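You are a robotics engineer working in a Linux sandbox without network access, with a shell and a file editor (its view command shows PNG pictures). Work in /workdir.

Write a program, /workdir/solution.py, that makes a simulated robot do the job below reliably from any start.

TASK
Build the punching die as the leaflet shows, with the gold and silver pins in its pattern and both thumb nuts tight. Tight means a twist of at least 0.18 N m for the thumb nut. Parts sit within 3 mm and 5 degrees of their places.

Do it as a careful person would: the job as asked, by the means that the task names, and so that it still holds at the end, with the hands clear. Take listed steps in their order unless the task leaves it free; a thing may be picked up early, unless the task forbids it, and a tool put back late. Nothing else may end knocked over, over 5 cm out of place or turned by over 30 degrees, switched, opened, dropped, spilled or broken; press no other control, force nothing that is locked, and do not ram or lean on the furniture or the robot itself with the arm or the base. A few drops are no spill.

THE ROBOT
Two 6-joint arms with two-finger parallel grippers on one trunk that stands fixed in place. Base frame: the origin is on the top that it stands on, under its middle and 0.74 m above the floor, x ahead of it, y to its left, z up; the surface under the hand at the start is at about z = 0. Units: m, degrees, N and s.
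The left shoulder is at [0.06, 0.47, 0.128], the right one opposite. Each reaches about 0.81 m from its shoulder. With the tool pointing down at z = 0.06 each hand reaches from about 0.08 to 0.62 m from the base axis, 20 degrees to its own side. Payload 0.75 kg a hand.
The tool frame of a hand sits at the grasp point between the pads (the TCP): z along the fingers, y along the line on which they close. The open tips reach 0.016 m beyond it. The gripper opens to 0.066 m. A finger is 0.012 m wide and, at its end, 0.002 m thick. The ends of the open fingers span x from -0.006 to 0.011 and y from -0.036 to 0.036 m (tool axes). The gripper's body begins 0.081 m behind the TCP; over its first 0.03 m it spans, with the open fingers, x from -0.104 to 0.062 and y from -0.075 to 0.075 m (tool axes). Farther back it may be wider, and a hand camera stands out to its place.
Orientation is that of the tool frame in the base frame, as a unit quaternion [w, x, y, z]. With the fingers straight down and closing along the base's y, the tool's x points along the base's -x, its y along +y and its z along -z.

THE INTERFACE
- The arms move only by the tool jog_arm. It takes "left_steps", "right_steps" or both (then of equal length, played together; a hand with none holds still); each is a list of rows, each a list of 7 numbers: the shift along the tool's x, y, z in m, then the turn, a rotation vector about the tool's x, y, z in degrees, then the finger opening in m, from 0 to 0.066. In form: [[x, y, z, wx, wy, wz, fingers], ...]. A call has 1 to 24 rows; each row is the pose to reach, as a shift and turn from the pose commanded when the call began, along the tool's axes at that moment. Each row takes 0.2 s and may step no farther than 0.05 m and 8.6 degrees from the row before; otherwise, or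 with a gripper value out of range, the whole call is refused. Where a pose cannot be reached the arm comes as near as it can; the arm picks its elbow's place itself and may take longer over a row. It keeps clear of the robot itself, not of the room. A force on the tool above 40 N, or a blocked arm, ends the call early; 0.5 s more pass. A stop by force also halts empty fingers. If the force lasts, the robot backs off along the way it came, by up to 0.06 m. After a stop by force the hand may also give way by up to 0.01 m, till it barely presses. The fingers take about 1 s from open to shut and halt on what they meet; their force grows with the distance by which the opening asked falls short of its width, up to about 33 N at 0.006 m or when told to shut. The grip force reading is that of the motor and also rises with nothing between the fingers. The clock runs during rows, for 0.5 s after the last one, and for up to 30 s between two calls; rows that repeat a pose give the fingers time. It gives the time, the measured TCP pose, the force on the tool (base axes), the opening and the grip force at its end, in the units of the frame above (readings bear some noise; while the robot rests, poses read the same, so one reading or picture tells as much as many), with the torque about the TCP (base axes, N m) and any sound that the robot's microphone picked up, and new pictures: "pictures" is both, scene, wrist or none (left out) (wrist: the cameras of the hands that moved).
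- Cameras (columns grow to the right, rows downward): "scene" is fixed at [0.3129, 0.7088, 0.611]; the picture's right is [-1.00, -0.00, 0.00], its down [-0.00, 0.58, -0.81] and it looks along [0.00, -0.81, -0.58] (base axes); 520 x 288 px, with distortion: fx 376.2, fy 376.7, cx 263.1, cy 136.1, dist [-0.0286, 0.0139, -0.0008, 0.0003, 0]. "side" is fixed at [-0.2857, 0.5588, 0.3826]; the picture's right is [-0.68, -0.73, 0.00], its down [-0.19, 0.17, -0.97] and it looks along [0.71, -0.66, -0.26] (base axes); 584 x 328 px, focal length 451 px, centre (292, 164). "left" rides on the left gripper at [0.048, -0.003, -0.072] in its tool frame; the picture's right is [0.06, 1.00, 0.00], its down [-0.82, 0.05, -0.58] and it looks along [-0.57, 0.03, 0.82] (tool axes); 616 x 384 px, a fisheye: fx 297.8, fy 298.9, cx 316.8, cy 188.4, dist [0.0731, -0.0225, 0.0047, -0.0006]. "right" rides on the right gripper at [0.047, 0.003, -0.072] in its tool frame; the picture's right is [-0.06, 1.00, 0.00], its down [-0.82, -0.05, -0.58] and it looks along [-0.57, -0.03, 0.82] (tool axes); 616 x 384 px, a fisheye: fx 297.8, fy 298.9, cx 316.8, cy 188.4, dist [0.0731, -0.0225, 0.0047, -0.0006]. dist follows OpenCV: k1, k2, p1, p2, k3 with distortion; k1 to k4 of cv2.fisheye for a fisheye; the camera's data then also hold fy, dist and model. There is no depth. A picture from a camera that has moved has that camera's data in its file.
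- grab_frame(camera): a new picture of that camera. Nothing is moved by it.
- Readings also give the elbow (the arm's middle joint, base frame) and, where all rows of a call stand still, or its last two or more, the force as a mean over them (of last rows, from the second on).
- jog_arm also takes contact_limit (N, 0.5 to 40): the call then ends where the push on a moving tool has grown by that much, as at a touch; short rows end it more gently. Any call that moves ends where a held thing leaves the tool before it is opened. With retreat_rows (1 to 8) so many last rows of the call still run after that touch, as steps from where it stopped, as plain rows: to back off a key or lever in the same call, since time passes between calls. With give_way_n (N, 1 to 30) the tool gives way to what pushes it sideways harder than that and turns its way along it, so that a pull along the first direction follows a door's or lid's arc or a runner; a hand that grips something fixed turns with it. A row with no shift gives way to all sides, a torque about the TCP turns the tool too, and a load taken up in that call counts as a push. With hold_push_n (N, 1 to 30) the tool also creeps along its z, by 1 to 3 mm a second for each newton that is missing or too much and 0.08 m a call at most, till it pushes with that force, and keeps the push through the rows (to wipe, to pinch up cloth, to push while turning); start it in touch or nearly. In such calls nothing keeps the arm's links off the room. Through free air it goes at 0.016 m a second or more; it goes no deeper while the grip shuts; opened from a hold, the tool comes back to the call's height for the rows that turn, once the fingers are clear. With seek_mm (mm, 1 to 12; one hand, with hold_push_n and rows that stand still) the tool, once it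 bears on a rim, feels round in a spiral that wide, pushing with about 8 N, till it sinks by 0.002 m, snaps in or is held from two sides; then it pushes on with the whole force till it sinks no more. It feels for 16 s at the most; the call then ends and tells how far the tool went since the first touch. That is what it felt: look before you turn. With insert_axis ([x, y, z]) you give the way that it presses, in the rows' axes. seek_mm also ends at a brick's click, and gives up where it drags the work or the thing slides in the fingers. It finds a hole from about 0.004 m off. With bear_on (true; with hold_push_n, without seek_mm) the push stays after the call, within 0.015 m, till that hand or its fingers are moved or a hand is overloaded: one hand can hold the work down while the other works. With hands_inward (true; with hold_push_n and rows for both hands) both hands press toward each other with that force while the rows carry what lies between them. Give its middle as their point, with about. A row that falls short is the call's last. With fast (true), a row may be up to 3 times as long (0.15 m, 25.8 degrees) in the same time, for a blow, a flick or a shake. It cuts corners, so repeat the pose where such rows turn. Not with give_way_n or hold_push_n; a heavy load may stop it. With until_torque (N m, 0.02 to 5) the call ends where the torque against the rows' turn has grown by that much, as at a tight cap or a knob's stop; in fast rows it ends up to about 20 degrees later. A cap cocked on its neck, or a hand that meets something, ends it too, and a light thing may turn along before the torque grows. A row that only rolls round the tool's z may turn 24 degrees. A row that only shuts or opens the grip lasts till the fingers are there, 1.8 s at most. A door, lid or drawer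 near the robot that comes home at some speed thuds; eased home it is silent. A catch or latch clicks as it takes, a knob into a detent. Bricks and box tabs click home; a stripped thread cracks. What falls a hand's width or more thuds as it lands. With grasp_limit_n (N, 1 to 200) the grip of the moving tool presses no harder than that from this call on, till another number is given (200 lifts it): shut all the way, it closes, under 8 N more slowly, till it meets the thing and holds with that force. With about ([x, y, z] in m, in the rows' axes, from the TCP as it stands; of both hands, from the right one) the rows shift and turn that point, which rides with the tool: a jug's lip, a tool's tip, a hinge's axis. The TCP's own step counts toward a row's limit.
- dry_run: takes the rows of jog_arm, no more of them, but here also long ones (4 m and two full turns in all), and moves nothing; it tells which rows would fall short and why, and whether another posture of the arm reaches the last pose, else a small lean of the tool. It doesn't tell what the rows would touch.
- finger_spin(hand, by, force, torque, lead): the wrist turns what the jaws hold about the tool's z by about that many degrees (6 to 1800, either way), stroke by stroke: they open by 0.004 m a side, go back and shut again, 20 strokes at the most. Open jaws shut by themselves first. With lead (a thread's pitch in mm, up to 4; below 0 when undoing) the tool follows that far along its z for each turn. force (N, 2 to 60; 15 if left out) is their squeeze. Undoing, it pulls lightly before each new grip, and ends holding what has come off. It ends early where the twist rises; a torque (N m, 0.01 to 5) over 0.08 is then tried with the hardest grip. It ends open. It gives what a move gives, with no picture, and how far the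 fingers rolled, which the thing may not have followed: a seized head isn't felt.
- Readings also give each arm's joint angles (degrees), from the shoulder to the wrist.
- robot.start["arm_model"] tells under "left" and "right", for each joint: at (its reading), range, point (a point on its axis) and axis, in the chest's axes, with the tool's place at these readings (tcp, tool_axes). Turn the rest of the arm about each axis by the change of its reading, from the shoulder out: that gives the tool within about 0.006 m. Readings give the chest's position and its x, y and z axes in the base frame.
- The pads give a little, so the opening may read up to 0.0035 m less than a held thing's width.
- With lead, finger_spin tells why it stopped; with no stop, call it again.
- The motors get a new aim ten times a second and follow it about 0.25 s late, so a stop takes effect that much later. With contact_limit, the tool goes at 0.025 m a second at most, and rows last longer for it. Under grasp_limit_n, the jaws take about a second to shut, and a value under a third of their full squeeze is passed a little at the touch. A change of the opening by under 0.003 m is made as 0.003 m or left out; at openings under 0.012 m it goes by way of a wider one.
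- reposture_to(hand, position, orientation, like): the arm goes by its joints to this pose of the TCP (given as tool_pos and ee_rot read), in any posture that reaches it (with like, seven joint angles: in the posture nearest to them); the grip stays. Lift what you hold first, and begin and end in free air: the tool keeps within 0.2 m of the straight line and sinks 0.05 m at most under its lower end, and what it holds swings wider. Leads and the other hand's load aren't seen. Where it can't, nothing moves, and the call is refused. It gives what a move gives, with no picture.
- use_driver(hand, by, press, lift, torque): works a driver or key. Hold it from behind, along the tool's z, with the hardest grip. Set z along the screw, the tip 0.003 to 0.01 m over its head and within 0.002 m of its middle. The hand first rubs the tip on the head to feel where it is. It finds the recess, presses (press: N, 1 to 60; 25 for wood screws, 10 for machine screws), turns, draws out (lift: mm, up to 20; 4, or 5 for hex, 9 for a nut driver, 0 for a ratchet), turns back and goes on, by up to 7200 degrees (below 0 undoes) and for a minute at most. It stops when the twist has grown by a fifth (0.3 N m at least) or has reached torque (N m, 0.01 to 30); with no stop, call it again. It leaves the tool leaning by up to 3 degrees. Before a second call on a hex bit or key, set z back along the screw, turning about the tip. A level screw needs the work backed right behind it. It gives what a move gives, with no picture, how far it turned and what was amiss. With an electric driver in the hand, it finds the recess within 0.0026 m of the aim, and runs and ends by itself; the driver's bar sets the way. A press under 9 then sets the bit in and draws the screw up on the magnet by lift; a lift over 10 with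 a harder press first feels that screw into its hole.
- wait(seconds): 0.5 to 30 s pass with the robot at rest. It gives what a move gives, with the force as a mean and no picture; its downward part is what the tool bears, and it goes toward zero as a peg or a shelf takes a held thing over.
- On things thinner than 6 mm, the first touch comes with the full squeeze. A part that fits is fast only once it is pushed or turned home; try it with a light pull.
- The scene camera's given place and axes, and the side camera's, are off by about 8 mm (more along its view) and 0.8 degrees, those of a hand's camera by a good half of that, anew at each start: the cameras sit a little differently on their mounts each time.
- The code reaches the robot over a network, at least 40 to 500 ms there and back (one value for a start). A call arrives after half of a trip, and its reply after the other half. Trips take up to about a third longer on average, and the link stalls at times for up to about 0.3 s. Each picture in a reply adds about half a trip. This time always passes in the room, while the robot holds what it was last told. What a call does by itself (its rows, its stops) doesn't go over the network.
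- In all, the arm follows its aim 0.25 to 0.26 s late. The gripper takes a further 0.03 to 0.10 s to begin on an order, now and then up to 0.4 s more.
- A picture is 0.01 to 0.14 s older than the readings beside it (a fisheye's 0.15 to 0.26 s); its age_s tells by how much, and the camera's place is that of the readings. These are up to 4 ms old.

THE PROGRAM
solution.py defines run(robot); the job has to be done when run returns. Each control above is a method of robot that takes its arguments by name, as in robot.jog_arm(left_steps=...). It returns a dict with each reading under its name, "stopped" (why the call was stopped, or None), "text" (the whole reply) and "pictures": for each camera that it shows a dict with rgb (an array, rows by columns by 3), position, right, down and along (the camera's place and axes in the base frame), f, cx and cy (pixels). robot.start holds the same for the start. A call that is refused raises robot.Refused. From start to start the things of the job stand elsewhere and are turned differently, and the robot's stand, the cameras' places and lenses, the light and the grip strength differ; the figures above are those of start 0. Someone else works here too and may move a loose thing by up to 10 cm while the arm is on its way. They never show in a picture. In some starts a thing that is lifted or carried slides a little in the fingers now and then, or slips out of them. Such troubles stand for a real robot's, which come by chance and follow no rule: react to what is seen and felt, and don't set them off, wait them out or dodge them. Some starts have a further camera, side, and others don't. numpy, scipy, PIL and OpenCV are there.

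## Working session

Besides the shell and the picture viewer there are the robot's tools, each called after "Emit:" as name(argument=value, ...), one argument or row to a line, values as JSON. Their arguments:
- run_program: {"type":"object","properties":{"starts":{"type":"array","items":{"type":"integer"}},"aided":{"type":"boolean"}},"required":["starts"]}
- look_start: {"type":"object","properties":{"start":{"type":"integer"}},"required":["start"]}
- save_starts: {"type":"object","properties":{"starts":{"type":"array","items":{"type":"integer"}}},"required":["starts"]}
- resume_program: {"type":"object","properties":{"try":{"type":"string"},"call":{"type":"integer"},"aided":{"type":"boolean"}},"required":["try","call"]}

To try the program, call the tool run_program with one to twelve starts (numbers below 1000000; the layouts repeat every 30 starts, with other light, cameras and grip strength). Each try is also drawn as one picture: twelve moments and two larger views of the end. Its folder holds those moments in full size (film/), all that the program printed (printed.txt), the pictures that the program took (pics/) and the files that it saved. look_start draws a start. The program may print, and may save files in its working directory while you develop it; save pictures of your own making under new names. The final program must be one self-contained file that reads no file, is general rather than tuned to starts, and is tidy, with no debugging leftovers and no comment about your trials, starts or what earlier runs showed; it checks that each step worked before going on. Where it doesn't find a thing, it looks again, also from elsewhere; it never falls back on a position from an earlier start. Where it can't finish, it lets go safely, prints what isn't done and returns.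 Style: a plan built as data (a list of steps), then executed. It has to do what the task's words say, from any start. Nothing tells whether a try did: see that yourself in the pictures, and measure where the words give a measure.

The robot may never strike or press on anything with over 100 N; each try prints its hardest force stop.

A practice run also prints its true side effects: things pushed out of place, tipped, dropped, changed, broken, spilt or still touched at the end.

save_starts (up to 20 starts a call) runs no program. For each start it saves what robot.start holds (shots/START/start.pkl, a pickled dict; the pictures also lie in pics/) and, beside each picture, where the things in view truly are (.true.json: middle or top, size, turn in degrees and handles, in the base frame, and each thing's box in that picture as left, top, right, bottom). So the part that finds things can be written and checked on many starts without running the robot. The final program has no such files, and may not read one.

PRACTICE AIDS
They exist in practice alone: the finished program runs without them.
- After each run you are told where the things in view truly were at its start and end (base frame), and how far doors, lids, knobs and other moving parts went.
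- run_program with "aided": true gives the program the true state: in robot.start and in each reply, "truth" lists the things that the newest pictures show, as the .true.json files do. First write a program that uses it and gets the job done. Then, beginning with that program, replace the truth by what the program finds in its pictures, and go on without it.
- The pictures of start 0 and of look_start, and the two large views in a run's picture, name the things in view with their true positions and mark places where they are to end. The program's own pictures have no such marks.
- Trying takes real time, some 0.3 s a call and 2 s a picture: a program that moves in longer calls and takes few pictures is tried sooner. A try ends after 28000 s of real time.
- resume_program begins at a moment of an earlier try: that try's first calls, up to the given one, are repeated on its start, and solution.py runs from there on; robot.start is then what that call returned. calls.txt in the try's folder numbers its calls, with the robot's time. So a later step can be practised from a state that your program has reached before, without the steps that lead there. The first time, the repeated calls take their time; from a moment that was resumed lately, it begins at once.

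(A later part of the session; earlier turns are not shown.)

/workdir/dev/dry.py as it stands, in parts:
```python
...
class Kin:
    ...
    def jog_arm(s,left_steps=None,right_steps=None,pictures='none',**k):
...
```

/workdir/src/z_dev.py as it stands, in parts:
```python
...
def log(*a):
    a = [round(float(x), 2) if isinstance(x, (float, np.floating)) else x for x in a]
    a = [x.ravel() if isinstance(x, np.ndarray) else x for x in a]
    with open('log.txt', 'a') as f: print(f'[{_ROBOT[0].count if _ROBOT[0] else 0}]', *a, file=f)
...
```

Emit:
run_program(
  starts=[1,2,5,6,7,8,9,11,12,13],
  aided=true,
)

```text
start 1: the program ran to its end; ended at 1758 s after 843 calls; force stops 0; side effects: none; picture: runs/022_start1/film.png
truly, at the start (base frame, m): guide bar middle [0.341, -0.289, 0.019], turned -26.0 degrees; pin carrier middle [0.293, -0.386, 0.016], turned -26.0 degrees; pressure bar middle [0.317, -0.338, 0.016], turned -26.0 degrees; long punch pin middle [0.399, 0.08, 0.032], turned -84.0 degrees; short punch pin middle [0.396, 0.116, 0.03], turned -84.0 degrees; long punch pin middle [0.403, 0.045, 0.032], turned -84.0 degrees; short punch pin middle [0.407, 0.009, 0.03], turned -84.0 degrees; short punch pin middle [0.418, -0.099, 0.03], turned -84.0 degrees; long punch pin middle [0.41, -0.027, 0.032], turned -84.0 degrees; short punch pin middle [0.421, -0.134, 0.03], turned -84.0 degrees; long punch pin middle [0.414, -0.063, 0.032], turned -84.0 degrees; brass spacer middle [0.265, 0.296, 0.021], turned -114.0 degrees; urethane buffer middle [0.32, 0.272, 0.02], turned -114.0 degrees; brass spacer middle [0.241, 0.242, 0.021], turned -114.0 degrees; urethane buffer middle [0.295, 0.217, 0.02], turned -114.0 degrees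; thumb nut middle [0.375, 0.247, 0.017], turned 66.0 degrees
truly, at the end (base frame, m): guide bar middle [0.294, -0.024, 0.03], turned 91.0 degrees; pin carrier middle [0.295, -0.023, 0.061], turned 91.0 degrees; pressure bar middle [0.295, -0.024, 0.08], turned 91.0 degrees; long punch pin middle [0.283, 0.08, 0.071], turned 34.0 degrees; urethane buffer middle [0.292, 0.098, 0.047], turned -133.0 degrees; urethane buffer middle [0.297, -0.146, 0.047], turned -167.0 degrees; thumb nut middle [0.292, 0.098, 0.093], turned 38.0 degrees; thumb nut middle [0.297, -0.146, 0.089], turned 11.0 degrees; die plate middle [0.294, -0.024, 0.047], turned -89.0 degrees; pin block middle [0.413, -0.004, 0.015], turned -86.0 degrees; peg board middle [0.308, 0.245, 0.011], turned -114.0 degrees; bar rest middle [0.317, -0.337, 0.006], turned -116.0 degrees; binding disc middle [0.276, 0.363, 0.026], turned -90.0 degrees; binding disc middle [0.338, 0.363, 0.026], turned -90.0 degrees; leaflet middle [0.615, 0.105, 0.133], turned -98.0 degrees; binding disc middle [0.4, 0.363, 0.026], turned -90.0 degrees
trouble 16 304 the gold pin has slipped
trouble 30 843 the left arm cannot get over the work
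trouble 30 843 the left arm cannot get over the work
trouble 30 843 the left arm cannot get over the work
failed at 30 screw left 75 Trouble('the left arm cannot get over the work')

start 2: the program ran to its end; ended at 1121 s after 620 calls; force stops 0; side effects: die nut0 is still touched; die nut1 is still touched; picture: runs/022_start2/film.png
truly, at the start (base frame, m): guide bar middle [0.304, -0.231, 0.019], turned -5.0 degrees; pin carrier middle [0.295, -0.339, 0.016], turned -5.0 degrees; pressure bar middle [0.3, -0.286, 0.016], turned -5.0 degrees; long punch pin middle [0.442, 0.075, 0.032], turned -105.0 degrees; short punch pin middle [0.452, 0.109, 0.03], turned -105.0 degrees; long punch pin middle [0.433, 0.04, 0.032], turned -105.0 degrees; short punch pin middle [0.424, 0.005, 0.03], turned -105.0 degrees; short punch pin middle [0.396, -0.099, 0.03], turned -105.0 degrees; long punch pin middle [0.415, -0.03, 0.032], turned -105.0 degrees; short punch pin middle [0.387, -0.134, 0.03], turned -105.0 degrees; long punch pin middle [0.406, -0.065, 0.032], turned -105.0 degrees; brass spacer middle [0.193, 0.288, 0.021], turned -114.0 degrees; urethane buffer middle [0.248, 0.264, 0.02], turned -114.0 degrees; brass spacer middle [0.169, 0.233, 0.021], turned -114.0 degrees; urethane buffer middle [0.224, 0.209, 0.02], turned -114.0 degrees; thumb nut middle [0.303, 0.24, 0.017], turned 66.0 degrees
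truly, at the end (base frame, m): guide bar middle [0.297, -0.025, 0.03], turned 90.0 degrees; pin carrier middle [0.297, -0.025, 0.061], turned 90.0 degrees; pressure bar middle [0.297, -0.025, 0.079], turned 90.0 degrees; long punch pin middle [0.297, 0.064, 0.05], turned -117.0 degrees; short punch pin middle [0.297, 0.038, 0.052], turned -135.0 degrees; long punch pin middle [0.297, 0.013, 0.05], turned -120.0 degrees; short punch pin middle [0.297, -0.012, 0.052], turned -134.0 degrees; short punch pin middle [0.297, -0.038, 0.052], turned -90.0 degrees; long punch pin middle [0.297, -0.063, 0.05], turned -90.0 degrees; short punch pin middle [0.297, -0.089, 0.052], turned -86.0 degrees; long punch pin middle [0.298, -0.113, 0.05], turned -90.0 degrees; brass spacer middle [0.297, 0.097, 0.021], turned -120.0 degrees; urethane buffer middle [0.297, 0.097, 0.047], turned -120.0 degrees; brass spacer middle [0.297, -0.148, 0.021], turned -134.0 degrees; urethane buffer middle [0.297, -0.148, 0.047], turned -152.0 degrees; thumb nut middle [0.232, 0.098, 0.105], turned 45.0 degrees
trouble 25 575 the left arm stopped early (stopped in row 3 (left hand): the held thing left the tool; the commanded pose is now the measured one)
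trouble 25 616 the thumb nut has slipped
trouble 25 620 the thumb nut has slipped
failed at 25 mount thumb nut left Trouble('the thumb nut has slipped')

start 5: the program ran to its end; ended at 1920 s after 1138 calls; force stops 1, the hardest at 52 N; side effects: none; picture: runs/022_start5/film.png
truly, at the start (base frame, m): guide bar middle [0.296, -0.259, 0.019], turned -22.0 degrees; pin carrier middle [0.256, -0.36, 0.016], turned -22.0 degrees; pressure bar middle [0.275, -0.31, 0.016], turned -22.0 degrees; long punch pin middle [0.421, 0.059, 0.032], turned -73.0 degrees; short punch pin middle [0.411, 0.093, 0.03], turned -73.0 degrees; long punch pin middle [0.432, 0.024, 0.032], turned -73.0 degrees; short punch pin middle [0.442, -0.01, 0.03], turned -73.0 degrees; short punch pin middle [0.473, -0.113, 0.03], turned -73.0 degrees; long punch pin middle [0.452, -0.045, 0.032], turned -73.0 degrees; short punch pin middle [0.484, -0.148, 0.03], turned -73.0 degrees; long punch pin middle [0.463, -0.079, 0.032], turned -73.0 degrees; brass spacer middle [0.392, 0.264, 0.021], turned -110.0 degrees; urethane buffer middle [0.449, 0.243, 0.02], turned -110.0 degrees; brass spacer middle [0.372, 0.208, 0.021], turned -110.0 degrees; urethane buffer middle [0.428, 0.187, 0.02], turned -110.0 degrees; thumb nut middle [0.505, 0.223, 0.017], turned 70.0 degrees
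truly, at the end (base frame, m): guide bar middle [0.296, -0.025, 0.03], turned 90.0 degrees; pin carrier middle [0.296, -0.025, 0.061], turned -90.0 degrees; pressure bar middle [0.297, -0.025, 0.079], turned 90.0 degrees; long punch pin middle [0.296, 0.063, 0.05], turned -90.0 degrees; short punch pin middle [0.296, 0.038, 0.052], turned -90.0 degrees; long punch pin middle [0.296, 0.013, 0.05], turned -92.0 degrees; short punch pin middle [0.374, -0.101, 0.005], turned -86.0 degrees; short punch pin middle [0.296, -0.038, 0.052], turned -61.0 degrees; long punch pin middle [0.296, -0.064, 0.05], turned -62.0 degrees; short punch pin middle [0.296, -0.089, 0.052], turned -29.0 degrees; long punch pin middle [0.296, -0.114, 0.05], turned -62.0 degrees; urethane buffer middle [0.297, 0.097, 0.047], turned -150.0 degrees; brass spacer middle [0.297, -0.146, 0.021], turned -155.0 degrees; urethane buffer middle [0.297, -0.147, 0.047], turned 168.0 degrees; thumb nut middle [0.297, 0.097, 0.097], turned 51.0 degrees; thumb nut middle [0.485, 0.167, 0.017], turned 70.0 degrees
trouble 12 121 the guide bar has slipped
trouble 15 269 the right arm stopped early (stopped in row 13 (right hand): the held thing left the tool; the commanded pose is now the measured one)
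trouble 15 280 the right arm stopped early (stopped in row 7 (right hand): the force on the tool passed its limit at 52 N (the readings are from after the stop); the commanded pose is now the measured one)
trouble 19 477 the gold pin is not where it was
trouble 23 802 the silver pin does not go in
trouble 23 988 the silver pin does not go in
trouble 25 1132 the left arm stopped early (stopped in row 4 (left hand): the held thing left the tool; the commanded pose is now the measured one)
trouble 25 1136 the thumb nut is lost
trouble 25 1138 the thumb nut is lost
failed at 25 mount thumb nut left Trouble('the thumb nut is lost')

start 6: the program ran to its end; ended at 1115 s after 662 calls; force stops 0; side effects: none; picture: runs/022_start6/film.png
truly, at the start (base frame, m): guide bar middle [0.325, -0.217, 0.019], turned 7.0 degrees; pin carrier middle [0.337, -0.324, 0.016], turned 7.0 degrees; pressure bar middle [0.331, -0.271, 0.016], turned 7.0 degrees; long punch pin middle [0.418, 0.07, 0.032], turned -92.0 degrees; short punch pin middle [0.419, 0.106, 0.03], turned -92.0 degrees; long punch pin middle [0.417, 0.034, 0.032], turned -92.0 degrees; short punch pin middle [0.416, -0.002, 0.03], turned -92.0 degrees; short punch pin middle [0.413, -0.109, 0.03], turned -92.0 degrees; long punch pin middle [0.415, -0.038, 0.032], turned -92.0 degrees; short punch pin middle [0.412, -0.145, 0.03], turned -92.0 degrees; long punch pin middle [0.414, -0.074, 0.032], turned -92.0 degrees; brass spacer middle [0.374, 0.293, 0.021], turned -119.0 degrees; urethane buffer middle [0.427, 0.264, 0.02], turned -119.0 degrees; brass spacer middle [0.345, 0.24, 0.021], turned -119.0 degrees; urethane buffer middle [0.398, 0.211, 0.02], turned -119.0 degrees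; thumb nut middle [0.479, 0.235, 0.017], turned 61.0 degrees
truly, at the end (base frame, m): guide bar middle [0.297, -0.025, 0.03], turned -90.0 degrees; pin carrier middle [0.297, -0.025, 0.061], turned 90.0 degrees; pressure bar middle [0.297, -0.025, 0.079], turned 90.0 degrees; long punch pin middle [0.297, 0.063, 0.05], turned -94.0 degrees; short punch pin middle [0.297, 0.038, 0.052], turned -104.0 degrees; long punch pin middle [0.297, 0.013, 0.05], turned -104.0 degrees; short punch pin middle [0.297, -0.013, 0.052], turned -104.0 degrees; short punch pin middle [0.297, -0.038, 0.052], turned -75.0 degrees; long punch pin middle [0.297, -0.064, 0.05], turned -89.0 degrees; short punch pin middle [0.297, -0.089, 0.052], turned -75.0 degrees; long punch pin middle [0.298, -0.114, 0.05], turned -74.0 degrees; brass spacer middle [0.296, 0.097, 0.021], turned -149.0 degrees; urethane buffer middle [0.296, 0.098, 0.047], turned -150.0 degrees; brass spacer middle [0.297, -0.147, 0.021], turned -162.0 degrees; urethane buffer middle [0.297, -0.147, 0.047], turned -158.0 degrees; thumb nut middle [0.195, 0.09, 0.007], turned 43.0 degrees
trouble 15 248 the right arm stopped early (stopped in row 6 (right hand): the held thing left the tool; the commanded pose is now the measured one)
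trouble 25 656 the left arm stopped early (stopped in row 5 (left hand): the held thing left the tool; the commanded pose is now the measured one)
trouble 25 660 the thumb nut is lost
trouble 25 662 the thumb nut is lost
failed at 25 mount thumb nut left Trouble('the thumb nut is lost')

start 7: the program ran to its end; ended at 1716 s after 778 calls; force stops 0; side effects: die nut0 is still touched; picture: runs/022_start7/film.png
truly, at the start (base frame, m): guide bar middle [0.357, -0.27, 0.019], turned -19.0 degrees; pin carrier middle [0.322, -0.372, 0.016], turned -19.0 degrees; pressure bar middle [0.339, -0.322, 0.016], turned -19.0 degrees; long punch pin middle [0.44, 0.039, 0.032], turned -90.0 degrees; short punch pin middle [0.44, 0.075, 0.03], turned -90.0 degrees; long punch pin middle [0.441, 0.003, 0.032], turned -90.0 degrees; short punch pin middle [0.441, -0.033, 0.03], turned -90.0 degrees; short punch pin middle [0.442, -0.141, 0.03], turned -90.0 degrees; long punch pin middle [0.441, -0.069, 0.032], turned -90.0 degrees; short punch pin middle [0.442, -0.177, 0.03], turned -90.0 degrees; long punch pin middle [0.442, -0.105, 0.032], turned -90.0 degrees; brass spacer middle [0.403, 0.21, 0.021], turned -92.0 degrees; urethane buffer middle [0.463, 0.207, 0.02], turned -92.0 degrees; brass spacer middle [0.4, 0.15, 0.021], turned -92.0 degrees; urethane buffer middle [0.46, 0.147, 0.02], turned -92.0 degrees; thumb nut middle [0.523, 0.205, 0.017], turned 88.0 degrees
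truly, at the end (base frame, m): guide bar middle [0.296, -0.024, 0.03], turned 91.0 degrees; pin carrier middle [0.296, -0.024, 0.061], turned 91.0 degrees; pressure bar middle [0.296, -0.025, 0.079], turned 91.0 degrees; long punch pin middle [0.294, 0.064, 0.049], turned -104.0 degrees; short punch pin middle [0.296, 0.039, 0.051], turned -104.0 degrees; long punch pin middle [0.296, 0.014, 0.049], turned -104.0 degrees; short punch pin middle [0.296, -0.011, 0.051], turned -126.0 degrees; short punch pin middle [0.297, -0.037, 0.051], turned -74.0 degrees; long punch pin middle [0.297, -0.062, 0.049], turned -74.0 degrees; short punch pin middle [0.297, -0.087, 0.051], turned -74.0 degrees; long punch pin middle [0.297, -0.113, 0.049], turned -74.0 degrees; brass spacer middle [0.294, 0.098, 0.02], turned -120.0 degrees; urethane buffer middle [0.295, 0.098, 0.047], turned -120.0 degrees; brass spacer middle [0.297, -0.147, 0.021], turned -134.0 degrees; urethane buffer middle [0.298, -0.147, 0.047], turned -151.0 degrees; thumb nut middle [0.295, 0.098, 0.089], turned -177.0 degrees
trouble 28 778 the left arm cannot get over the work
trouble 28 778 the left arm cannot get over the work
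trouble 28 778 the left arm cannot get over the work
failed at 28 screw left 75 Trouble('the left arm cannot get over the work')

start 8: the program ran to its end; ended at 309 s after 164 calls; force stops 0; side effects: die spring0 is still touched; picture: runs/022_start8/film.png
truly, at the start (base frame, m): guide bar middle [0.409, -0.243, 0.019], turned 10.0 degrees; pin carrier middle [0.428, -0.349, 0.016], turned 10.0 degrees; pressure bar middle [0.419, -0.297, 0.016], turned 10.0 degrees; long punch pin middle [0.424, 0.057, 0.032], turned -85.0 degrees; short punch pin middle [0.421, 0.092, 0.03], turned -85.0 degrees; long punch pin middle [0.427, 0.021, 0.032], turned -85.0 degrees; short punch pin middle [0.43, -0.015, 0.03], turned -85.0 degrees; short punch pin middle [0.438, -0.123, 0.03], turned -85.0 degrees; long punch pin middle [0.432, -0.051, 0.032], turned -85.0 degrees; short punch pin middle [0.441, -0.159, 0.03], turned -85.0 degrees; long punch pin middle [0.435, -0.087, 0.032], turned -85.0 degrees; brass spacer middle [0.394, 0.252, 0.021], turned -94.0 degrees; urethane buffer middle [0.454, 0.248, 0.02], turned -94.0 degrees; brass spacer middle [0.39, 0.192, 0.021], turned -94.0 degrees; urethane buffer middle [0.45, 0.188, 0.02], turned -94.0 degrees; thumb nut middle [0.514, 0.244, 0.017], turned 86.0 degrees
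truly, at the end (base frame, m): guide bar middle [0.297, -0.025, 0.076], turned 90.0 degrees; pin carrier middle [0.428, -0.349, 0.016], turned 10.0 degrees; pressure bar middle [0.419, -0.297, 0.016], turned 10.0 degrees; long punch pin middle [0.424, 0.057, 0.032], turned -85.0 degrees; short punch pin middle [0.421, 0.092, 0.03], turned -85.0 degrees; long punch pin middle [0.427, 0.021, 0.032], turned -85.0 degrees; short punch pin middle [0.43, -0.015, 0.03], turned -85.0 degrees; short punch pin middle [0.438, -0.123, 0.03], turned -85.0 degrees; long punch pin middle [0.432, -0.051, 0.032], turned -85.0 degrees; short punch pin middle [0.441, -0.159, 0.03], turned -85.0 degrees; long punch pin middle [0.435, -0.087, 0.032], turned -85.0 degrees; brass spacer middle [0.297, 0.096, 0.021], turned -138.0 degrees; urethane buffer middle [0.233, 0.1, 0.124], turned -120.0 degrees; brass spacer middle [0.297, -0.148, 0.021], turned -133.0 degrees; urethane buffer middle [0.45, 0.188, 0.02], turned -94.0 degrees; thumb nut middle [0.514, 0.244, 0.017], turned 86.0 degrees
trouble 13 156 the die is not where it was
trouble 13 160 the die is not where it was
trouble 13 164 the die is not where it was
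failed at 13 mount buffer left Trouble('the die is not where it was')

start 9: the program ran to its end; ended at 339 s after 176 calls; force stops 0; side effects: none; picture: runs/022_start9/film.png
truly, at the start (base frame, m): guide bar middle [0.279, -0.278, 0.019], turned 13.0 degrees; pin carrier middle [0.303, -0.383, 0.016], turned 13.0 degrees; pressure bar middle [0.291, -0.332, 0.016], turned 13.0 degrees; long punch pin middle [0.376, 0.061, 0.032], turned -87.0 degrees; short punch pin middle [0.374, 0.097, 0.03], turned -87.0 degrees; long punch pin middle [0.378, 0.025, 0.032], turned -87.0 degrees; short punch pin middle [0.379, -0.011, 0.03], turned -87.0 degrees; short punch pin middle [0.385, -0.118, 0.03], turned -87.0 degrees; long punch pin middle [0.381, -0.046, 0.032], turned -87.0 degrees; short punch pin middle [0.387, -0.154, 0.03], turned -87.0 degrees; long punch pin middle [0.383, -0.082, 0.032], turned -87.0 degrees; brass spacer middle [0.22, 0.259, 0.021], turned -90.0 degrees; urethane buffer middle [0.28, 0.258, 0.02], turned -90.0 degrees; brass spacer middle [0.22, 0.199, 0.021], turned -90.0 degrees; urethane buffer middle [0.28, 0.198, 0.02], turned -90.0 degrees; thumb nut middle [0.34, 0.258, 0.017], turned 90.0 degrees
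truly, at the end (base frame, m): guide bar middle [0.298, -0.025, 0.075], turned 90.0 degrees; pin carrier middle [0.303, -0.383, 0.016], turned 13.0 degrees; pressure bar middle [0.291, -0.332, 0.016], turned 13.0 degrees; long punch pin middle [0.376, 0.061, 0.032], turned -87.0 degrees; short punch pin middle [0.374, 0.097, 0.03], turned -87.0 degrees; long punch pin middle [0.378, 0.025, 0.032], turned -87.0 degrees; short punch pin middle [0.379, -0.011, 0.03], turned -87.0 degrees; short punch pin middle [0.385, -0.118, 0.03], turned -87.0 degrees; long punch pin middle [0.381, -0.046, 0.032], turned -87.0 degrees; short punch pin middle [0.387, -0.154, 0.03], turned -87.0 degrees; long punch pin middle [0.383, -0.082, 0.032], turned -87.0 degrees; brass spacer middle [0.297, 0.097, 0.021], turned -93.0 degrees; urethane buffer middle [0.28, 0.259, 0.02], turned -91.0 degrees; brass spacer middle [0.297, -0.147, 0.021], turned -109.0 degrees; urethane buffer middle [0.28, 0.199, 0.02], turned -91.0 degrees; thumb nut middle [0.34, 0.258, 0.017], turned 89.0 degrees
trouble 12 127 the right arm stopped early (stopped in row 6 (right hand): the held thing left the tool; the commanded pose is now the measured one)
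trouble 12 167 the die is not where it was
failed at 12 mount guide bar right ValueError('min() iterable argument is empty')

start 11: the program ran to its end; ended at 2257 s after 855 calls; force stops 0; side effects: none; picture: runs/022_start11/film.png
truly, at the start (base frame, m): guide bar middle [0.416, -0.266, 0.019], turned -1.0 degrees; pin carrier middle [0.415, -0.374, 0.016], turned -1.0 degrees; pressure bar middle [0.415, -0.321, 0.016], turned -1.0 degrees; long punch pin middle [0.41, 0.084, 0.032], turned -89.0 degrees; short punch pin middle [0.409, 0.12, 0.03], turned -89.0 degrees; long punch pin middle [0.41, 0.048, 0.032], turned -89.0 degrees; short punch pin middle [0.411, 0.012, 0.03], turned -89.0 degrees; short punch pin middle [0.412, -0.096, 0.03], turned -89.0 degrees; long punch pin middle [0.411, -0.024, 0.032], turned -89.0 degrees; short punch pin middle [0.413, -0.132, 0.03], turned -89.0 degrees; long punch pin middle [0.412, -0.06, 0.032], turned -89.0 degrees; brass spacer middle [0.178, 0.27, 0.021], turned -111.0 degrees; urethane buffer middle [0.233, 0.248, 0.02], turned -111.0 degrees; brass spacer middle [0.156, 0.214, 0.021], turned -111.0 degrees; urethane buffer middle [0.211, 0.192, 0.02], turned -111.0 degrees; thumb nut middle [0.289, 0.226, 0.017], turned 69.0 degrees
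truly, at the end (base frame, m): guide bar middle [0.292, -0.022, 0.03], turned 92.0 degrees; pin carrier middle [0.292, -0.022, 0.061], turned 93.0 degrees; pressure bar middle [0.292, -0.022, 0.078], turned 92.0 degrees; long punch pin middle [0.288, 0.067, 0.049], turned -102.0 degrees; short punch pin middle [0.29, 0.042, 0.051], turned -102.0 degrees; long punch pin middle [0.291, 0.017, 0.049], turned -102.0 degrees; short punch pin middle [0.292, -0.008, 0.051], turned -132.0 degrees; short punch pin middle [0.293, -0.034, 0.051], turned -73.0 degrees; long punch pin middle [0.294, -0.059, 0.049], turned -73.0 degrees; short punch pin middle [0.295, -0.085, 0.051], turned -73.0 degrees; long punch pin middle [0.296, -0.11, 0.049], turned -73.0 degrees; brass spacer middle [0.287, 0.101, 0.02], turned -119.0 degrees; urethane buffer middle [0.287, 0.101, 0.046], turned -117.0 degrees; brass spacer middle [0.297, -0.144, 0.02], turned -132.0 degrees; urethane buffer middle [0.298, -0.143, 0.047], turned -149.0 degrees; thumb nut middle [0.287, 0.101, 0.089], turned -165.0 degrees
trouble 26 672 the thumb nut has slipped
all steps done 855 2256.9

start 12: the program ran to its end; ended at 2100 s after 935 calls; force stops 0; side effects: none; picture: runs/022_start12/film.png
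truly, at the start (base frame, m): guide bar middle [0.325, -0.288, 0.019], turned 3.0 degrees; pin carrier middle [0.331, -0.395, 0.016], turned 3.0 degrees; pressure bar middle [0.328, -0.342, 0.016], turned 3.0 degrees; long punch pin middle [0.42, 0.053, 0.032], turned -84.0 degrees; short punch pin middle [0.416, 0.089, 0.03], turned -84.0 degrees; long punch pin middle [0.423, 0.018, 0.032], turned -84.0 degrees; short punch pin middle [0.427, -0.018, 0.03], turned -84.0 degrees; short punch pin middle [0.439, -0.126, 0.03], turned -84.0 degrees; long punch pin middle [0.431, -0.054, 0.032], turned -84.0 degrees; short punch pin middle [0.442, -0.161, 0.03], turned -84.0 degrees; long punch pin middle [0.435, -0.09, 0.032], turned -84.0 degrees; brass spacer middle [0.259, 0.232, 0.021], turned -71.0 degrees; urethane buffer middle [0.315, 0.252, 0.02], turned -71.0 degrees; brass spacer middle [0.278, 0.175, 0.021], turned -71.0 degrees; urethane buffer middle [0.335, 0.195, 0.02], turned -71.0 degrees; thumb nut middle [0.372, 0.271, 0.017], turned 109.0 degrees
truly, at the end (base frame, m): guide bar middle [0.283, -0.011, 0.03], turned 98.0 degrees; pin carrier middle [0.283, -0.01, 0.061], turned 98.0 degrees; pressure bar middle [0.283, -0.011, 0.08], turned 98.0 degrees; long punch pin middle [0.269, 0.096, 0.07], turned -132.0 degrees; short punch pin middle [0.275, 0.052, 0.051], turned -88.0 degrees; long punch pin middle [0.278, 0.027, 0.049], turned -87.0 degrees; short punch pin middle [0.282, 0.002, 0.051], turned -97.0 degrees; short punch pin middle [0.285, -0.023, 0.051], turned -52.0 degrees; long punch pin middle [0.289, -0.048, 0.049], turned -67.0 degrees; short punch pin middle [0.292, -0.073, 0.051], turned -36.0 degrees; long punch pin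 middle [0.295, -0.098, 0.05], turned -52.0 degrees; urethane buffer middle [0.265, 0.11, 0.047], turned -89.0 degrees; brass spacer middle [0.3, -0.132, 0.021], turned -90.0 degrees; urethane buffer middle [0.3, -0.132, 0.047], turned -129.0 degrees; thumb nut middle [0.266, 0.11, 0.092], turned -84.0 degrees; thumb nut middle [0.3, -0.131, 0.091], turned 62.0 degrees
trouble 16 310 the gold pin has slipped
trouble 24 621 the die is not where it was
all steps done 935 2100.4

start 13: the program ran to its end; ended at 1454 s after 778 calls; force stops 0; side effects: none; picture: runs/022_start13/film.png
truly, at the start (base frame, m): guide bar middle [0.37, -0.265, 0.019], turned -6.0 degrees; pin carrier middle [0.358, -0.373, 0.016], turned -6.0 degrees; pressure bar middle [0.364, -0.32, 0.016], turned -6.0 degrees; long punch pin middle [0.475, 0.042, 0.032], turned -112.0 degrees; short punch pin middle [0.489, 0.075, 0.03], turned -112.0 degrees; long punch pin middle [0.462, 0.008, 0.032], turned -112.0 degrees; short punch pin middle [0.449, -0.025, 0.03], turned -112.0 degrees; short punch pin middle [0.409, -0.126, 0.03], turned -112.0 degrees; long punch pin middle [0.435, -0.059, 0.032], turned -112.0 degrees; short punch pin middle [0.395, -0.159, 0.03], turned -112.0 degrees; long punch pin middle [0.422, -0.092, 0.032], turned -112.0 degrees; brass spacer middle [0.343, 0.247, 0.021], turned -100.0 degrees; urethane buffer middle [0.402, 0.236, 0.02], turned -100.0 degrees; brass spacer middle [0.333, 0.188, 0.021], turned -100.0 degrees; urethane buffer middle [0.392, 0.177, 0.02], turned -100.0 degrees; thumb nut middle [0.461, 0.226, 0.017], turned 80.0 degrees
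truly, at the end (base frame, m): guide bar middle [0.293, -0.026, 0.03], turned 88.0 degrees; pin carrier middle [0.293, -0.026, 0.061], turned 88.0 degrees; pressure bar middle [0.293, -0.026, 0.079], turned 88.0 degrees; long punch pin middle [0.296, 0.064, 0.05], turned -151.0 degrees; short punch pin middle [0.295, 0.038, 0.052], turned -136.0 degrees; long punch pin middle [0.294, 0.013, 0.05], turned -108.0 degrees; short punch pin middle [0.294, -0.012, 0.052], turned -121.0 degrees; short punch pin middle [0.293, -0.038, 0.052], turned -106.0 degrees; long punch pin middle [0.292, -0.063, 0.05], turned -107.0 degrees; short punch pin middle [0.292, -0.089, 0.052], turned -84.0 degrees; long punch pin middle [0.29, -0.114, 0.05], turned -89.0 degrees; brass spacer middle [0.297, 0.097, 0.021], turned -123.0 degrees; urethane buffer middle [0.297, 0.096, 0.047], turned -123.0 degrees; brass spacer middle [0.29, -0.147, 0.021], turned -136.0 degrees; urethane buffer middle [0.29, -0.148, 0.047], turned -154.0 degrees; thumb nut middle [0.297, 0.096, 0.097], turned 58.0 degrees
trouble 26 772 the right arm stopped early (stopped in row 4 (right hand): the held thing left the tool; the commanded pose is now the measured one)
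trouble 26 776 the thumb nut is lost
trouble 26 778 the thumb nut is lost
failed at 26 mount thumb nut right Trouble('the thumb nut is lost')
```

```bash
cd /workdir && cat > tools/ctx.sh <<'E'
#!/bin/bash
# ctx.sh RUN START FROMCALL TOCALL
d=$(ls -d /workdir/runs/$(printf %03d $1)_start$2)
awk -v a=$3 -v b=$4 '{n=substr($1,2)+0; if($1 ~ /^\[[0-9]+\]$/ && n>=a && n<=b) print}' $d/log.txt | grep -v "   step" | { [ -n "$5" ] && cat || grep -v '   aim'; } | tr -s ' ' | sed -e "s/; the commanded pose is now the measured one//g" -e "s/TEXT jog_arm.*/TEXT/" -e 's/\.\([0-9][0-9]\)[0-9]\+/.\1/g' | cut -c1-${W:-190}
E
chmod +x tools/ctx.sh; for a in "2 562 580" "6 645 657" "13 762 773" "5 1122 1133"; do echo "== $a"; tools/ctx.sh 22 $a; done
```

```text
== 2 562 580
[562] dip 11.09 told 12.09 left 5.72
[563] fit#176 thumb :0.95 prior 0.8 n 82
[563] held [-1.86 0.02 12.8 ] [0.16 0.01 0.25] w 26.3
[563] dipped 3 [ 0.13 0.69 -1.63]
[565] fit#177 die:0.92 guide :0.97 pin ca:0.92 pressu:0.81 buffer:0.88 buffer:0.68 silver:0.36 gold p:0.34 silver:0.46 gold p:0.49 gold p:0.52 silver:0.38 silver:0.51 prior 0.7 n 575
[565] fit#178 thumb :0.83 prior 2.9 n 81
[565] held [-2.1 0.1 15.74] [-0.23 0.08 2.94] w 26.3
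[567] fit#179 die:0.97 guide :0.90 pin ca:0.89 pressu:0.80 buffer:0.78 prior 1.0 n 179
[572] dip 12.02 told 10.02 left 6.37
[573] dip 12.02 told 13.02 left 6.16
[574] fit#180 thumb :0.89 prior 1.4 n 81
[574] held [-2.64 0.09 15.99] [-0.54 -0.01 0.25] w 26.3
[574] dipped 4 [ 0.4 0.83 -1.15]
[575] TEXT
[575] STOP stopped in row 3 (left hand): the held thing left the tool
[575] TROUBLE the left arm stopped early (stopped in row 3 (left hand): the held thing left the tool)
[579] pick thumb nut 0.08 [-52.46 10.92 115.83 -1.91 52.1 2.5 ]
== 6 645 657
[646] dip 13.23 told 11.23 left 5.62
[647] dip 13.23 told 14.23 left 5.61
[648] fit#177 thumb :0.87 prior 0.4 n 80
[648] held [-1.86 -0.02 6.95] [0.08 0.04 0.13] w 26.9
[648] dipped 0 [ 0.28 0.05 -1.51]
[650] fit#178 die:0.74 guide :0.96 pin ca:0.80 pressu:0.23 buffer:0.86 buffer:0.22 silver:0.54 gold p:0.30 silver:0.41 gold p:0.41 gold p:0.29 silver:0.13 silver:0.40 prior 1.0 n 495
[650] fit#179 thumb :0.74 prior 3.1 n 80
[650] held [-1.51 0.03 10.12] [0.34 0.04 3.16] w 26.9
[652] fit#180 die:0.94 guide :0.92 pin ca:0.19 pressu:0.43 buffer:0.60 prior 0.5 n 155
[653] dip 10.85 told 8.85 left 7.21
[654] dip 10.85 told 11.85 left 7.2
[655] fit#181 thumb :0.81 prior 1.7 n 80
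[655] held [-1.75 0.03 10.84] [-0.24 0. 0.73] w 26.9
[655] dipped 1 [ 0.98 0.46 -0.52]
[656] TEXT
[656] STOP stopped in row 5 (left hand): the held thing left the tool
[656] TROUBLE the left arm stopped early (stopped in row 5 (left hand): the held thing left the tool)
== 13 762 773
[762] fit#199 thumb :0.71 prior 1.0 n 78
[762] held [-1.32 -0.13 9.13] [-0.05 -0.03 0.27] w 26.2
[762] dipped 1 [ 0.37 -0.14 -1.33]
[764] fit#200 die:0.93 guide :0.85 pin ca:0.86 pressu:0.60 buffer:0.59 buffer:0.83 thumb :0.84 silver:0.50 gold p:0.31 gold p:0.44 silver:0.35 gold p:0.43 silver:0.39 silver:0.57 prior 2.2 n
[764] fit#201 thumb :0.76 prior 3.3 n 78
[764] held [-1.82 -0.1 12.47] [-0.51 0.03 3.34] w 26.2
[766] fit#202 die:0.67 guide :0.82 pin ca:0.54 pressu:0.66 prior 0.9 n 146
[769] dip 11.4 told 9.4 left 7.9
[770] dip 11.4 told 12.4 left 7.9
[771] fit#203 thumb :0.65 prior 3.4 n 78
[771] held [-1.15 -0.07 13.74] [0.67 0.03 1.27] w 26.2
[771] dipped 2 [-0.42 -0.06 -0.4 ]
[772] TEXT
[772] STOP stopped in row 4 (right hand): the held thing left the tool
[772] TROUBLE the right arm stopped early (stopped in row 4 (right hand): the held thing left the tool)
== 5 1122 1133
[1122] TEXT
[1123] TEXT
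[1123] fit#265 die:0.97 guide :0.53 pin ca:0.89 pressu:0.77 buffer:0.71 prior 1.9 n 453
[1124] TEXT
[1125] TEXT
[1126] TEXT
[1127] TEXT
[1128] TEXT
[1129] TEXT
[1129] dip 11.78 told 9.78 left 5.75
[1130] TEXT
[1130] dip 11.78 told 12.78 left 5.75
[1131] TEXT
[1131] fit#266 thumb :0.93 prior 2.0 n 78
[1131] held [-1.88 -0.03 9.64] [ 0.45 -0.04 0.39] w 26.5
[1131] dipped 0 [ 0.06 0.2 -1.69]
[1132] TEXT
[1132] STOP stopped in row 4 (left hand): the held thing left the tool
[1132] TROUBLE the left arm stopped early (stopped in row 4 (left hand): the held thing left the tool)
[1133] TEXT
```

```bash
cd /workdir && for s in 11 12 7 1; do echo "== $s"; sed -n '/STEP 27/,$p' runs/022_start$s/log.txt | grep 'STEP\|nut at\|spun\|TEXT\|closed in' | tr -s ' ' | sed -e "s/TEXT finger_spin {.*'by': \([0-9]*\).*} /by \1 /" -e 's/the twist at the wrist rose to the torque asked for/TWIST/g' | cut -c1-170 | awk '/closed in/{c=$0;next} /nut at/{printf "%s z=%s ",$1,$4; next} / by /{printf "%s ",substr($0,index($0,"by"));next} /spun/{print substr($0,index($0,"["),0) substr($0,index($0," ["));next} {print}' | head -24; done; grep -m1 'spin keys' runs/022_start11/log.txt
```

```text
== 11
[688] STEP 27 screw right 83.8 0.3 t 1340.8 real 1285.51 04:20:36
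[695] z=89.0 by 576 ['fingers rolled: 576.0', 'strokes: 5'] None  [ -0.14 0.71 19.02 -94.83 -151.99 0.16] 41.5 [54.98 12.22 97.97 -2.38 69.92 27.41]
[707] z=86.87 by 576 ['fingers rolled: 576.0', 'strokes: 5'] None  [ 0.21 2.15 22.26 -95.51 -152.56 -1.58] 62.6 [54.59 11.56 98.69 -1.2 69.11 26.83]
[718] z=85.33 by 440 ['fingers rolled: 441.0', 'strokes: 4'] None  [ -0.42 1.01 22.43 132.22 122.11 0.52] 66.0 [54.73 11.58 98.87 -1.9 68.8 57.63]
[728] z=83.87 [728] STEP 28 screw left 75 0.3 t 1536.5 real 1487.78 04:23:58
[737] z=89.17 by 576 ['fingers rolled: 576.0', 'strokes: 5'] None  [ 0.17 0.25 20.29 -179.53 6.06 -1.32] 63.5 [-56.14 19.78 86.17 -2.94 76.08 38.78]
[746] z=87.0 by 576 ['fingers rolled: 576.0', 'strokes: 5'] None  [ -0.62 -0.22 27.27 -179.84 6.99 0.33] 63.5 [-56.03 19.07 86.28 -3.24 75.7 39.69]
[760] z=85.39 by 576 ['fingers rolled: 491.0', 'strokes: 8'] None  [ -0.79 0.32 29.06 -100.54 148.19 0.29] 63.5 [-55.95 19.45 85.61 -3.4 76.71 146.97]
[769] z=83.93 by 576 ['fingers rolled: 576.0', 'strokes: 5'] None  [ 1.14 0.44 22.96 -170.27 54.55 -0.74] 63.2 [-55.79 19.88 86.58 -3.62 75.78 70.99]
[778] z=82.12 by 576 ['fingers rolled: 167.0', 'strokes: 4', 'stopped: TWIST'] TWIST  [ -0.51 0.43 22.89 -150.78 97.29 -1.21] 41.5 [-56.24 19.8 86.82 -2.82 75.14 100.5 ]
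[779] STEP 29 screw right 75 0.3 t 1876.3 real 1931.12 04:31:22
[792] z=83.66 by 576 ['fingers rolled: 576.0', 'strokes: 8'] None  [ -3.93 4.98 21.26 -72.67 -162.24 -1.22] 64.2 [54.96 12.37 98.4 -1.96 70.92 11.53]
[801] z=82.19 by 576 ['fingers rolled: 48.0', 'strokes: 2', 'stopped: TWIST'] TWIST  [ -1.52 0.85 21.46 -76.35 -162.19 -0.08] 42.2 [55.04 12.13 98.7 -2.6 69.33 13.93]
[802] STEP 30 screw left 75 0.3 t 2008.4 real 2095.17 04:34:06
[812] z=81.72 by 576 ['fingers rolled: 77.0', 'strokes: 2', 'stopped: the grip shut on nothing'] the grip shut on nothing  [ -5.14 -15.47 23.2 119.21 -134.6 0.14] 0.0 [-54.71 21.49 84.19 -3.31 74.92 133.67]
[823] z=81.56 by 576 ['fingers rolled: 76.0', 'strokes: 2', 'stopped: the grip shut on nothing'] the grip shut on nothing  [ -5.84 -16.35 24.49 91.79 -154.54 0.22] 0.0 [-54.84 21.27 84.29 -3.39 74.92 154.69]
[833] z=81.53 by 576 ['fingers rolled: 76.0', 'strokes: 2', 'stopped: the grip shut on nothing'] the grip shut on nothing  [ -4.39 -15.32 24.03 109.79 -142.42 1.28] 0.0 [-55.29 20.86 85.03 -2.61 74.73 139.9 ]
[843] z=81.57 by 576 ['fingers rolled: 77.0', 'strokes: 2', 'stopped: the grip shut on nothing'] the grip shut on nothing  [ -2.58 -15.61 27.23 139.77 -112.24 0.74] 0.0 [-55.28 19.82 86.01 -2.64 74.3 112.21]
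[852] z=81.64 by 576 ['fingers rolled: 196.0', 'strokes: 4', 'stopped: TWIST'] TWIST  [-14.69 1.85 26.94 179.45 2.56 -1. ] 66.0 [-58.03 19.79 86.21 -2.89 74.12 29.91]
[853] STEP 31 stand_clear t 2250.0 real 2310.59 04:37:41
== 12
[745] STEP 27 screw right 83.8 0.3 t 1133.1 real 1211.48 04:18:40
[753] z=89.06 by 576 ['fingers rolled: 576.0', 'strokes: 5'] None  [ 0.13 -0.69 21.62 -113.96 -139.06 1.13] 42.4 [52.51 11.98 97.43 1.29 72.53 39.91]
[763] z=87.2 by 576 ['fingers rolled: 576.0', 'strokes: 5'] None  [ 0.17 0.4 26.7 -114.5 -137.41 -0.2 ] 65.9 [52.2 12.34 96.34 2.21 74.22 40.23]
[773] z=84.78 by 281 ['fingers rolled: 281.0', 'strokes: 3'] None  [ 0.37 0.26 25.71 -151.25 -96.64 -0.24] 65.6 [52.08 11.87 97.37 2.48 72.73 75.41]
[784] z=83.7 [784] STEP 28 screw left 75 0.3 t 1312.2 real 1407.4 04:21:56
[792] z=89.33 by 576 ['fingers rolled: 576.0', 'strokes: 5'] None  [ -0.5 -0.45 21.03 -179.82 5.85 -0.69] 64.3 [-56.72 18.19 87.95 -3.61 72.94 34.28]
[803] z=86.87 by 576 ['fingers rolled: 570.0', 'strokes: 8'] None  [ 0.4 -0.26 23.49 -95.05 151.88 0.03] 42.4 [-56.74 18.28 87.85 -3.43 73.09 146.5 ]
[814] z=85.27 by 576 ['fingers rolled: 500.0', 'strokes: 7', 'stopped: the grip shut on nothing'] the grip shut on nothing  [ -7.28 -0.6 31. 110.09 -142.35 0.04] 0.0 [-57.11 18.73 86. -3.64 73.76 134.85]
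[823] z=84.04 by 576 ['fingers rolled: 76.0', 'strokes: 2', 'stopped: the grip shut on nothing'] the grip shut on nothing  [ -4.44 -11.72 20.63 95.43 -151.82 0.81] 0.0 [-55.94 19.53 86.86 -3.12 71.51 146.97]
[836] z=84.51 by 576 ['fingers rolled: 77.0', 'strokes: 2', 'stopped: the grip shut on nothing'] the grip shut on nothing  [ -4.43 -11.68 22.67 100.51 -149.26 0.45] 0.0 [-56.18 18.76 87.56 -3.42 72.3 141.67]
[846] z=84.25 by 576 ['fingers rolled: 216.0', 'strokes: 4', 'stopped: TWIST'] TWIST  [-19.81 6.51 25.82 179.1 10.53 -1.33] 65.9 [-59.46 17.98 88.29 -3.82 71.18 18.58]
[847] STEP 29 screw right 75 0.3 t 1688.8 real 1925.15 04:30:33
[856] z=83.96 by 576 ['fingers rolled: 457.0', 'strokes: 7', 'stopped: TWIST'] TWIST  [ 0.06 -0.41 25.29 -116.49 -134.6 0.9 ] 65.9 [52.83 14.57 93.82 1.79 75.13 38.61]
[857] STEP 30 screw left 75 0.3 t 1773.5 real 2073.02 04:33:01
[866] z=84.04 by 576 ['fingers rolled: 79.0', 'strokes: 2', 'stopped: the grip shut on nothing'] the grip shut on nothing  [ -2.38 -13.47 25.87 124.78 -128.64 0.82] 0.0 [-56.9 15.93 91.29 -3. 70.84 117.5 ]
[876] z=83.91 by 576 ['fingers rolled: 79.0', 'strokes: 2', 'stopped: the grip shut on nothing'] the grip shut on nothing  [ -2.27 -14.95 25.31 129.87 -123.81 1.55] 0.0 [-57.2 15.85 91.51 -2.61 71.12 111.69]
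[887] z=83.69 by 576 ['fingers rolled: 151.0', 'strokes: 3', 'stopped: the grip shut on nothing'] the grip shut on nothing  [ -8.77 -0.11 31.43 161.09 78.73 -0.49] 0.0 [-59.35 15. 91.61 -3.23 71.49 -30.1 ]
[896] z=83.46 by 576 ['fingers rolled: 79.0', 'strokes: 2', 'stopped: the grip shut on nothing'] the grip shut on nothing  [ -5.37 -14.54 24.37 112.52 -139.72 0.41] 0.0 [-57.31 15.78 91.88 -3.24 70.41 126.28]
[906] z=83.56 by 576 ['fingers rolled: 79.0', 'strokes: 2', 'stopped: the grip shut on nothing'] the grip shut on nothing  [ -9.09 -11.17 22.33 79.55 -160.7 -1.16] 0.0 [-57.53 15.86 92.19 -4.39 69.81 151. ]
[921] z=83.55 by 576 ['fingers rolled: 78.0', 'strokes: 2', 'stopped: the grip shut on nothing'] the grip shut on nothing  [ -4.17 -13.32 26.23 112.52 -139.04 0.57] 0.0 [-57.87 14.21 93.81 -3.01 69.6 123.97]
[932] z=83.48 by 576 ['fingers rolled: 57.0', 'strokes: 2', 'stopped: TWIST'] TWIST  [ 1.99 0.15 23.08 -179.53 -2.26 -1.67] 64.0 [-59.21 13.41 95.61 -4. 70.7 18.72]
[933] STEP 31 stand_clear t 2094.3 real 2432.42 04:39:01
== 7
[662] STEP 27 screw right 83.8 0.3 t 1134.4 real 1107.63 04:17:18
[671] z=88.84 by 576 ['fingers rolled: 576.0', 'strokes: 5'] None  [ -0.2 -0.32 21.88 -94.65 -151.85 -1.47] 42.5 [51.51 11.59 97.47 5.1 72.1 27.19]
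[681] z=86.17 by 576 ['fingers rolled: 576.0', 'strokes: 5'] None  [ -0.57 0.86 22.24 -95.58 -151.31 0.46] 41.5 [52.11 11.66 97.8 3.97 71.7 28.62]
[690] z=84.51 by 205 ['fingers rolled: 206.0', 'strokes: 3'] None  [ 0.86 0.79 22.48 -62.03 -168.78 -0.07] 42.0 [51.95 11.48 98.17 4.54 70.79 3.93]
[699] z=84.27 by 135 ['fingers rolled: 136.0', 'strokes: 2'] None  [ -0.34 1.45 19.71 -166.44 -66.83 -0.23] 41.5 [51.76 11.59 98.68 4.58 70.2 99.73]
[710] z=84.18 by 109 ['fingers rolled: 110.0', 'strokes: 2'] None  [ -0.32 1.54 20.65 -147.4 -102.58 -0.62] 42.2 [51.67 11.41 98.82 4.79 70.05 73.63]
[721] z=83.86 [721] STEP 28 screw left 75 0.3 t 1338.2 real 1322.95 04:20:54
[730] z=89.3 by 576 ['fingers rolled: 576.0', 'strokes: 5'] None  [ -0.14 -0.38 21.69 -179.27 6.65 -1.14] 42.2 [-57.19 20.69 84.5 1.01 78. 39.49]
[740] z=87.4 by 576 ['fingers rolled: 150.0', 'strokes: 2', 'stopped: the grip shut on nothing'] the grip shut on nothing  [ -3.35 0.54 30.63 156.13 88.63 0.44] 0.0 [-57.65 20.19 83.57 1.37 78.7 -24.48]
[749] z=87.0 by 576 ['fingers rolled: 576.0', 'strokes: 5'] None  [ 0.28 -1.28 23.5 -179.63 6.34 -0.85] 63.6 [-57.1 20.32 85.09 1.15 77.29 39.26]
[759] z=84.9 by 576 ['fingers rolled: 576.0', 'strokes: 5'] None  [ -2.14 0.73 28.52 -175.27 38.26 -0.65] 65.5 [-57.34 20.64 84.13 0.88 78.18 59.79]
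[768] z=83.37 by 576 ['fingers rolled: 557.0', 'strokes: 6'] None  [ 0.23 -0.42 27.45 -177.89 23.19 -0.52] 66.0 [-56.97 20.34 85.07 0.69 77.33 50.39]
[777] z=81.66 by 576 ['fingers rolled: 120.0', 'strokes: 2', 'stopped: the grip shut on nothing'] the grip shut on nothing  [ -11.3 -6.18 23.71 61.62 -167.91 -0.03] 13.9 [-57.14 21.8 83.62 0.7 75.52 175.18]
== 1
[724] STEP 27 screw right 83.8 0.3 t 1156.7 real 1196.35 04:18:20
[736] z=89.7 by 576 ['fingers rolled: 576.0', 'strokes: 6'] None  [ 0.11 -0.78 19.9 -114.08 -137.95 -0.27] 63.0 [52.58 11.21 98.59 3.7 69.9 39.11]
[746] z=87.58 by 576 ['fingers rolled: 571.0', 'strokes: 8'] None  [ 0.37 0.11 26.97 -177.84 18.89 1.16] 41.4 [ 52.46 11.25 97.62 4.01 71.28 151.74]
[757] z=85.1 by 373 ['fingers rolled: 373.0', 'strokes: 4'] None  [ -1.02 -0.23 19.21 -17.33 -178.66 -1.43] 42.6 [ 52.46 11.49 99.17 3.97 69.18 -29.15]
[766] z=83.77 [766] STEP 28 screw left 75 0.3 t 1367.8 real 1432.4 04:22:16
[781] z=89.94 by 576 ['fingers rolled: 576.0', 'strokes: 5'] None  [ 0.24 -0.03 26.39 -179.66 6.42 -0.17] 66.1 [-56.16 19.03 85.92 -1.59 77.08 35.39]
[793] z=87.89 by 576 ['fingers rolled: 576.0', 'strokes: 5'] None  [ -0.45 0.22 21.19 -179.29 5.71 -1.43] 41.4 [-56.32 20.18 85.71 -1.43 77.01 34.76]
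[807] z=85.74 by 576 ['fingers rolled: 307.0', 'strokes: 8', 'stopped: TWIST'] TWIST  [ -0.49 1.3 24.16 -146.93 101.4 -1.74] 42.3 [-56.56 20.24 85.1 -1.2 78.03 99.21]
[808] STEP 29 screw right 75 0.3 t 1586.4 real 1707.55 04:26:51
[820] z=83.77 by 576 ['fingers rolled: 576.0', 'strokes: 5'] None  [ -0.5 -0.3 21.78 -65.81 -166.24 0.26] 64.1 [52.94 11.76 98.61 2.99 69.82 3.82]
[830] z=82.14 by 576 ['fingers rolled: 264.0', 'strokes: 4', 'stopped: TWIST'] TWIST  [ -0.82 1.57 19.21 -136.71 -115.84 0.63] 66.1 [52.96 11.69 99.35 3.28 68.94 59.91]
[831] STEP 30 screw left 75 0.3 t 1715.4 real 1852.37 04:29:16
[842] z=85.81 by 576 ['fingers rolled: 77.0', 'strokes: 2', 'stopped: the grip shut on nothing'] the grip shut on nothing  [ -11.41 -6.2 25.47 61.52 -168.77 -0.63] 0.0 [-56.04 21.38 82.99 -2.44 77.02 170.81]
[696] spin keys ['stopped', 'text', 'time_s', 'chest position', 'chest axes', 'fingers rolled', 'strokes', 'truth', 'pictures'] [-0.1, 0.09, 0.0]
```

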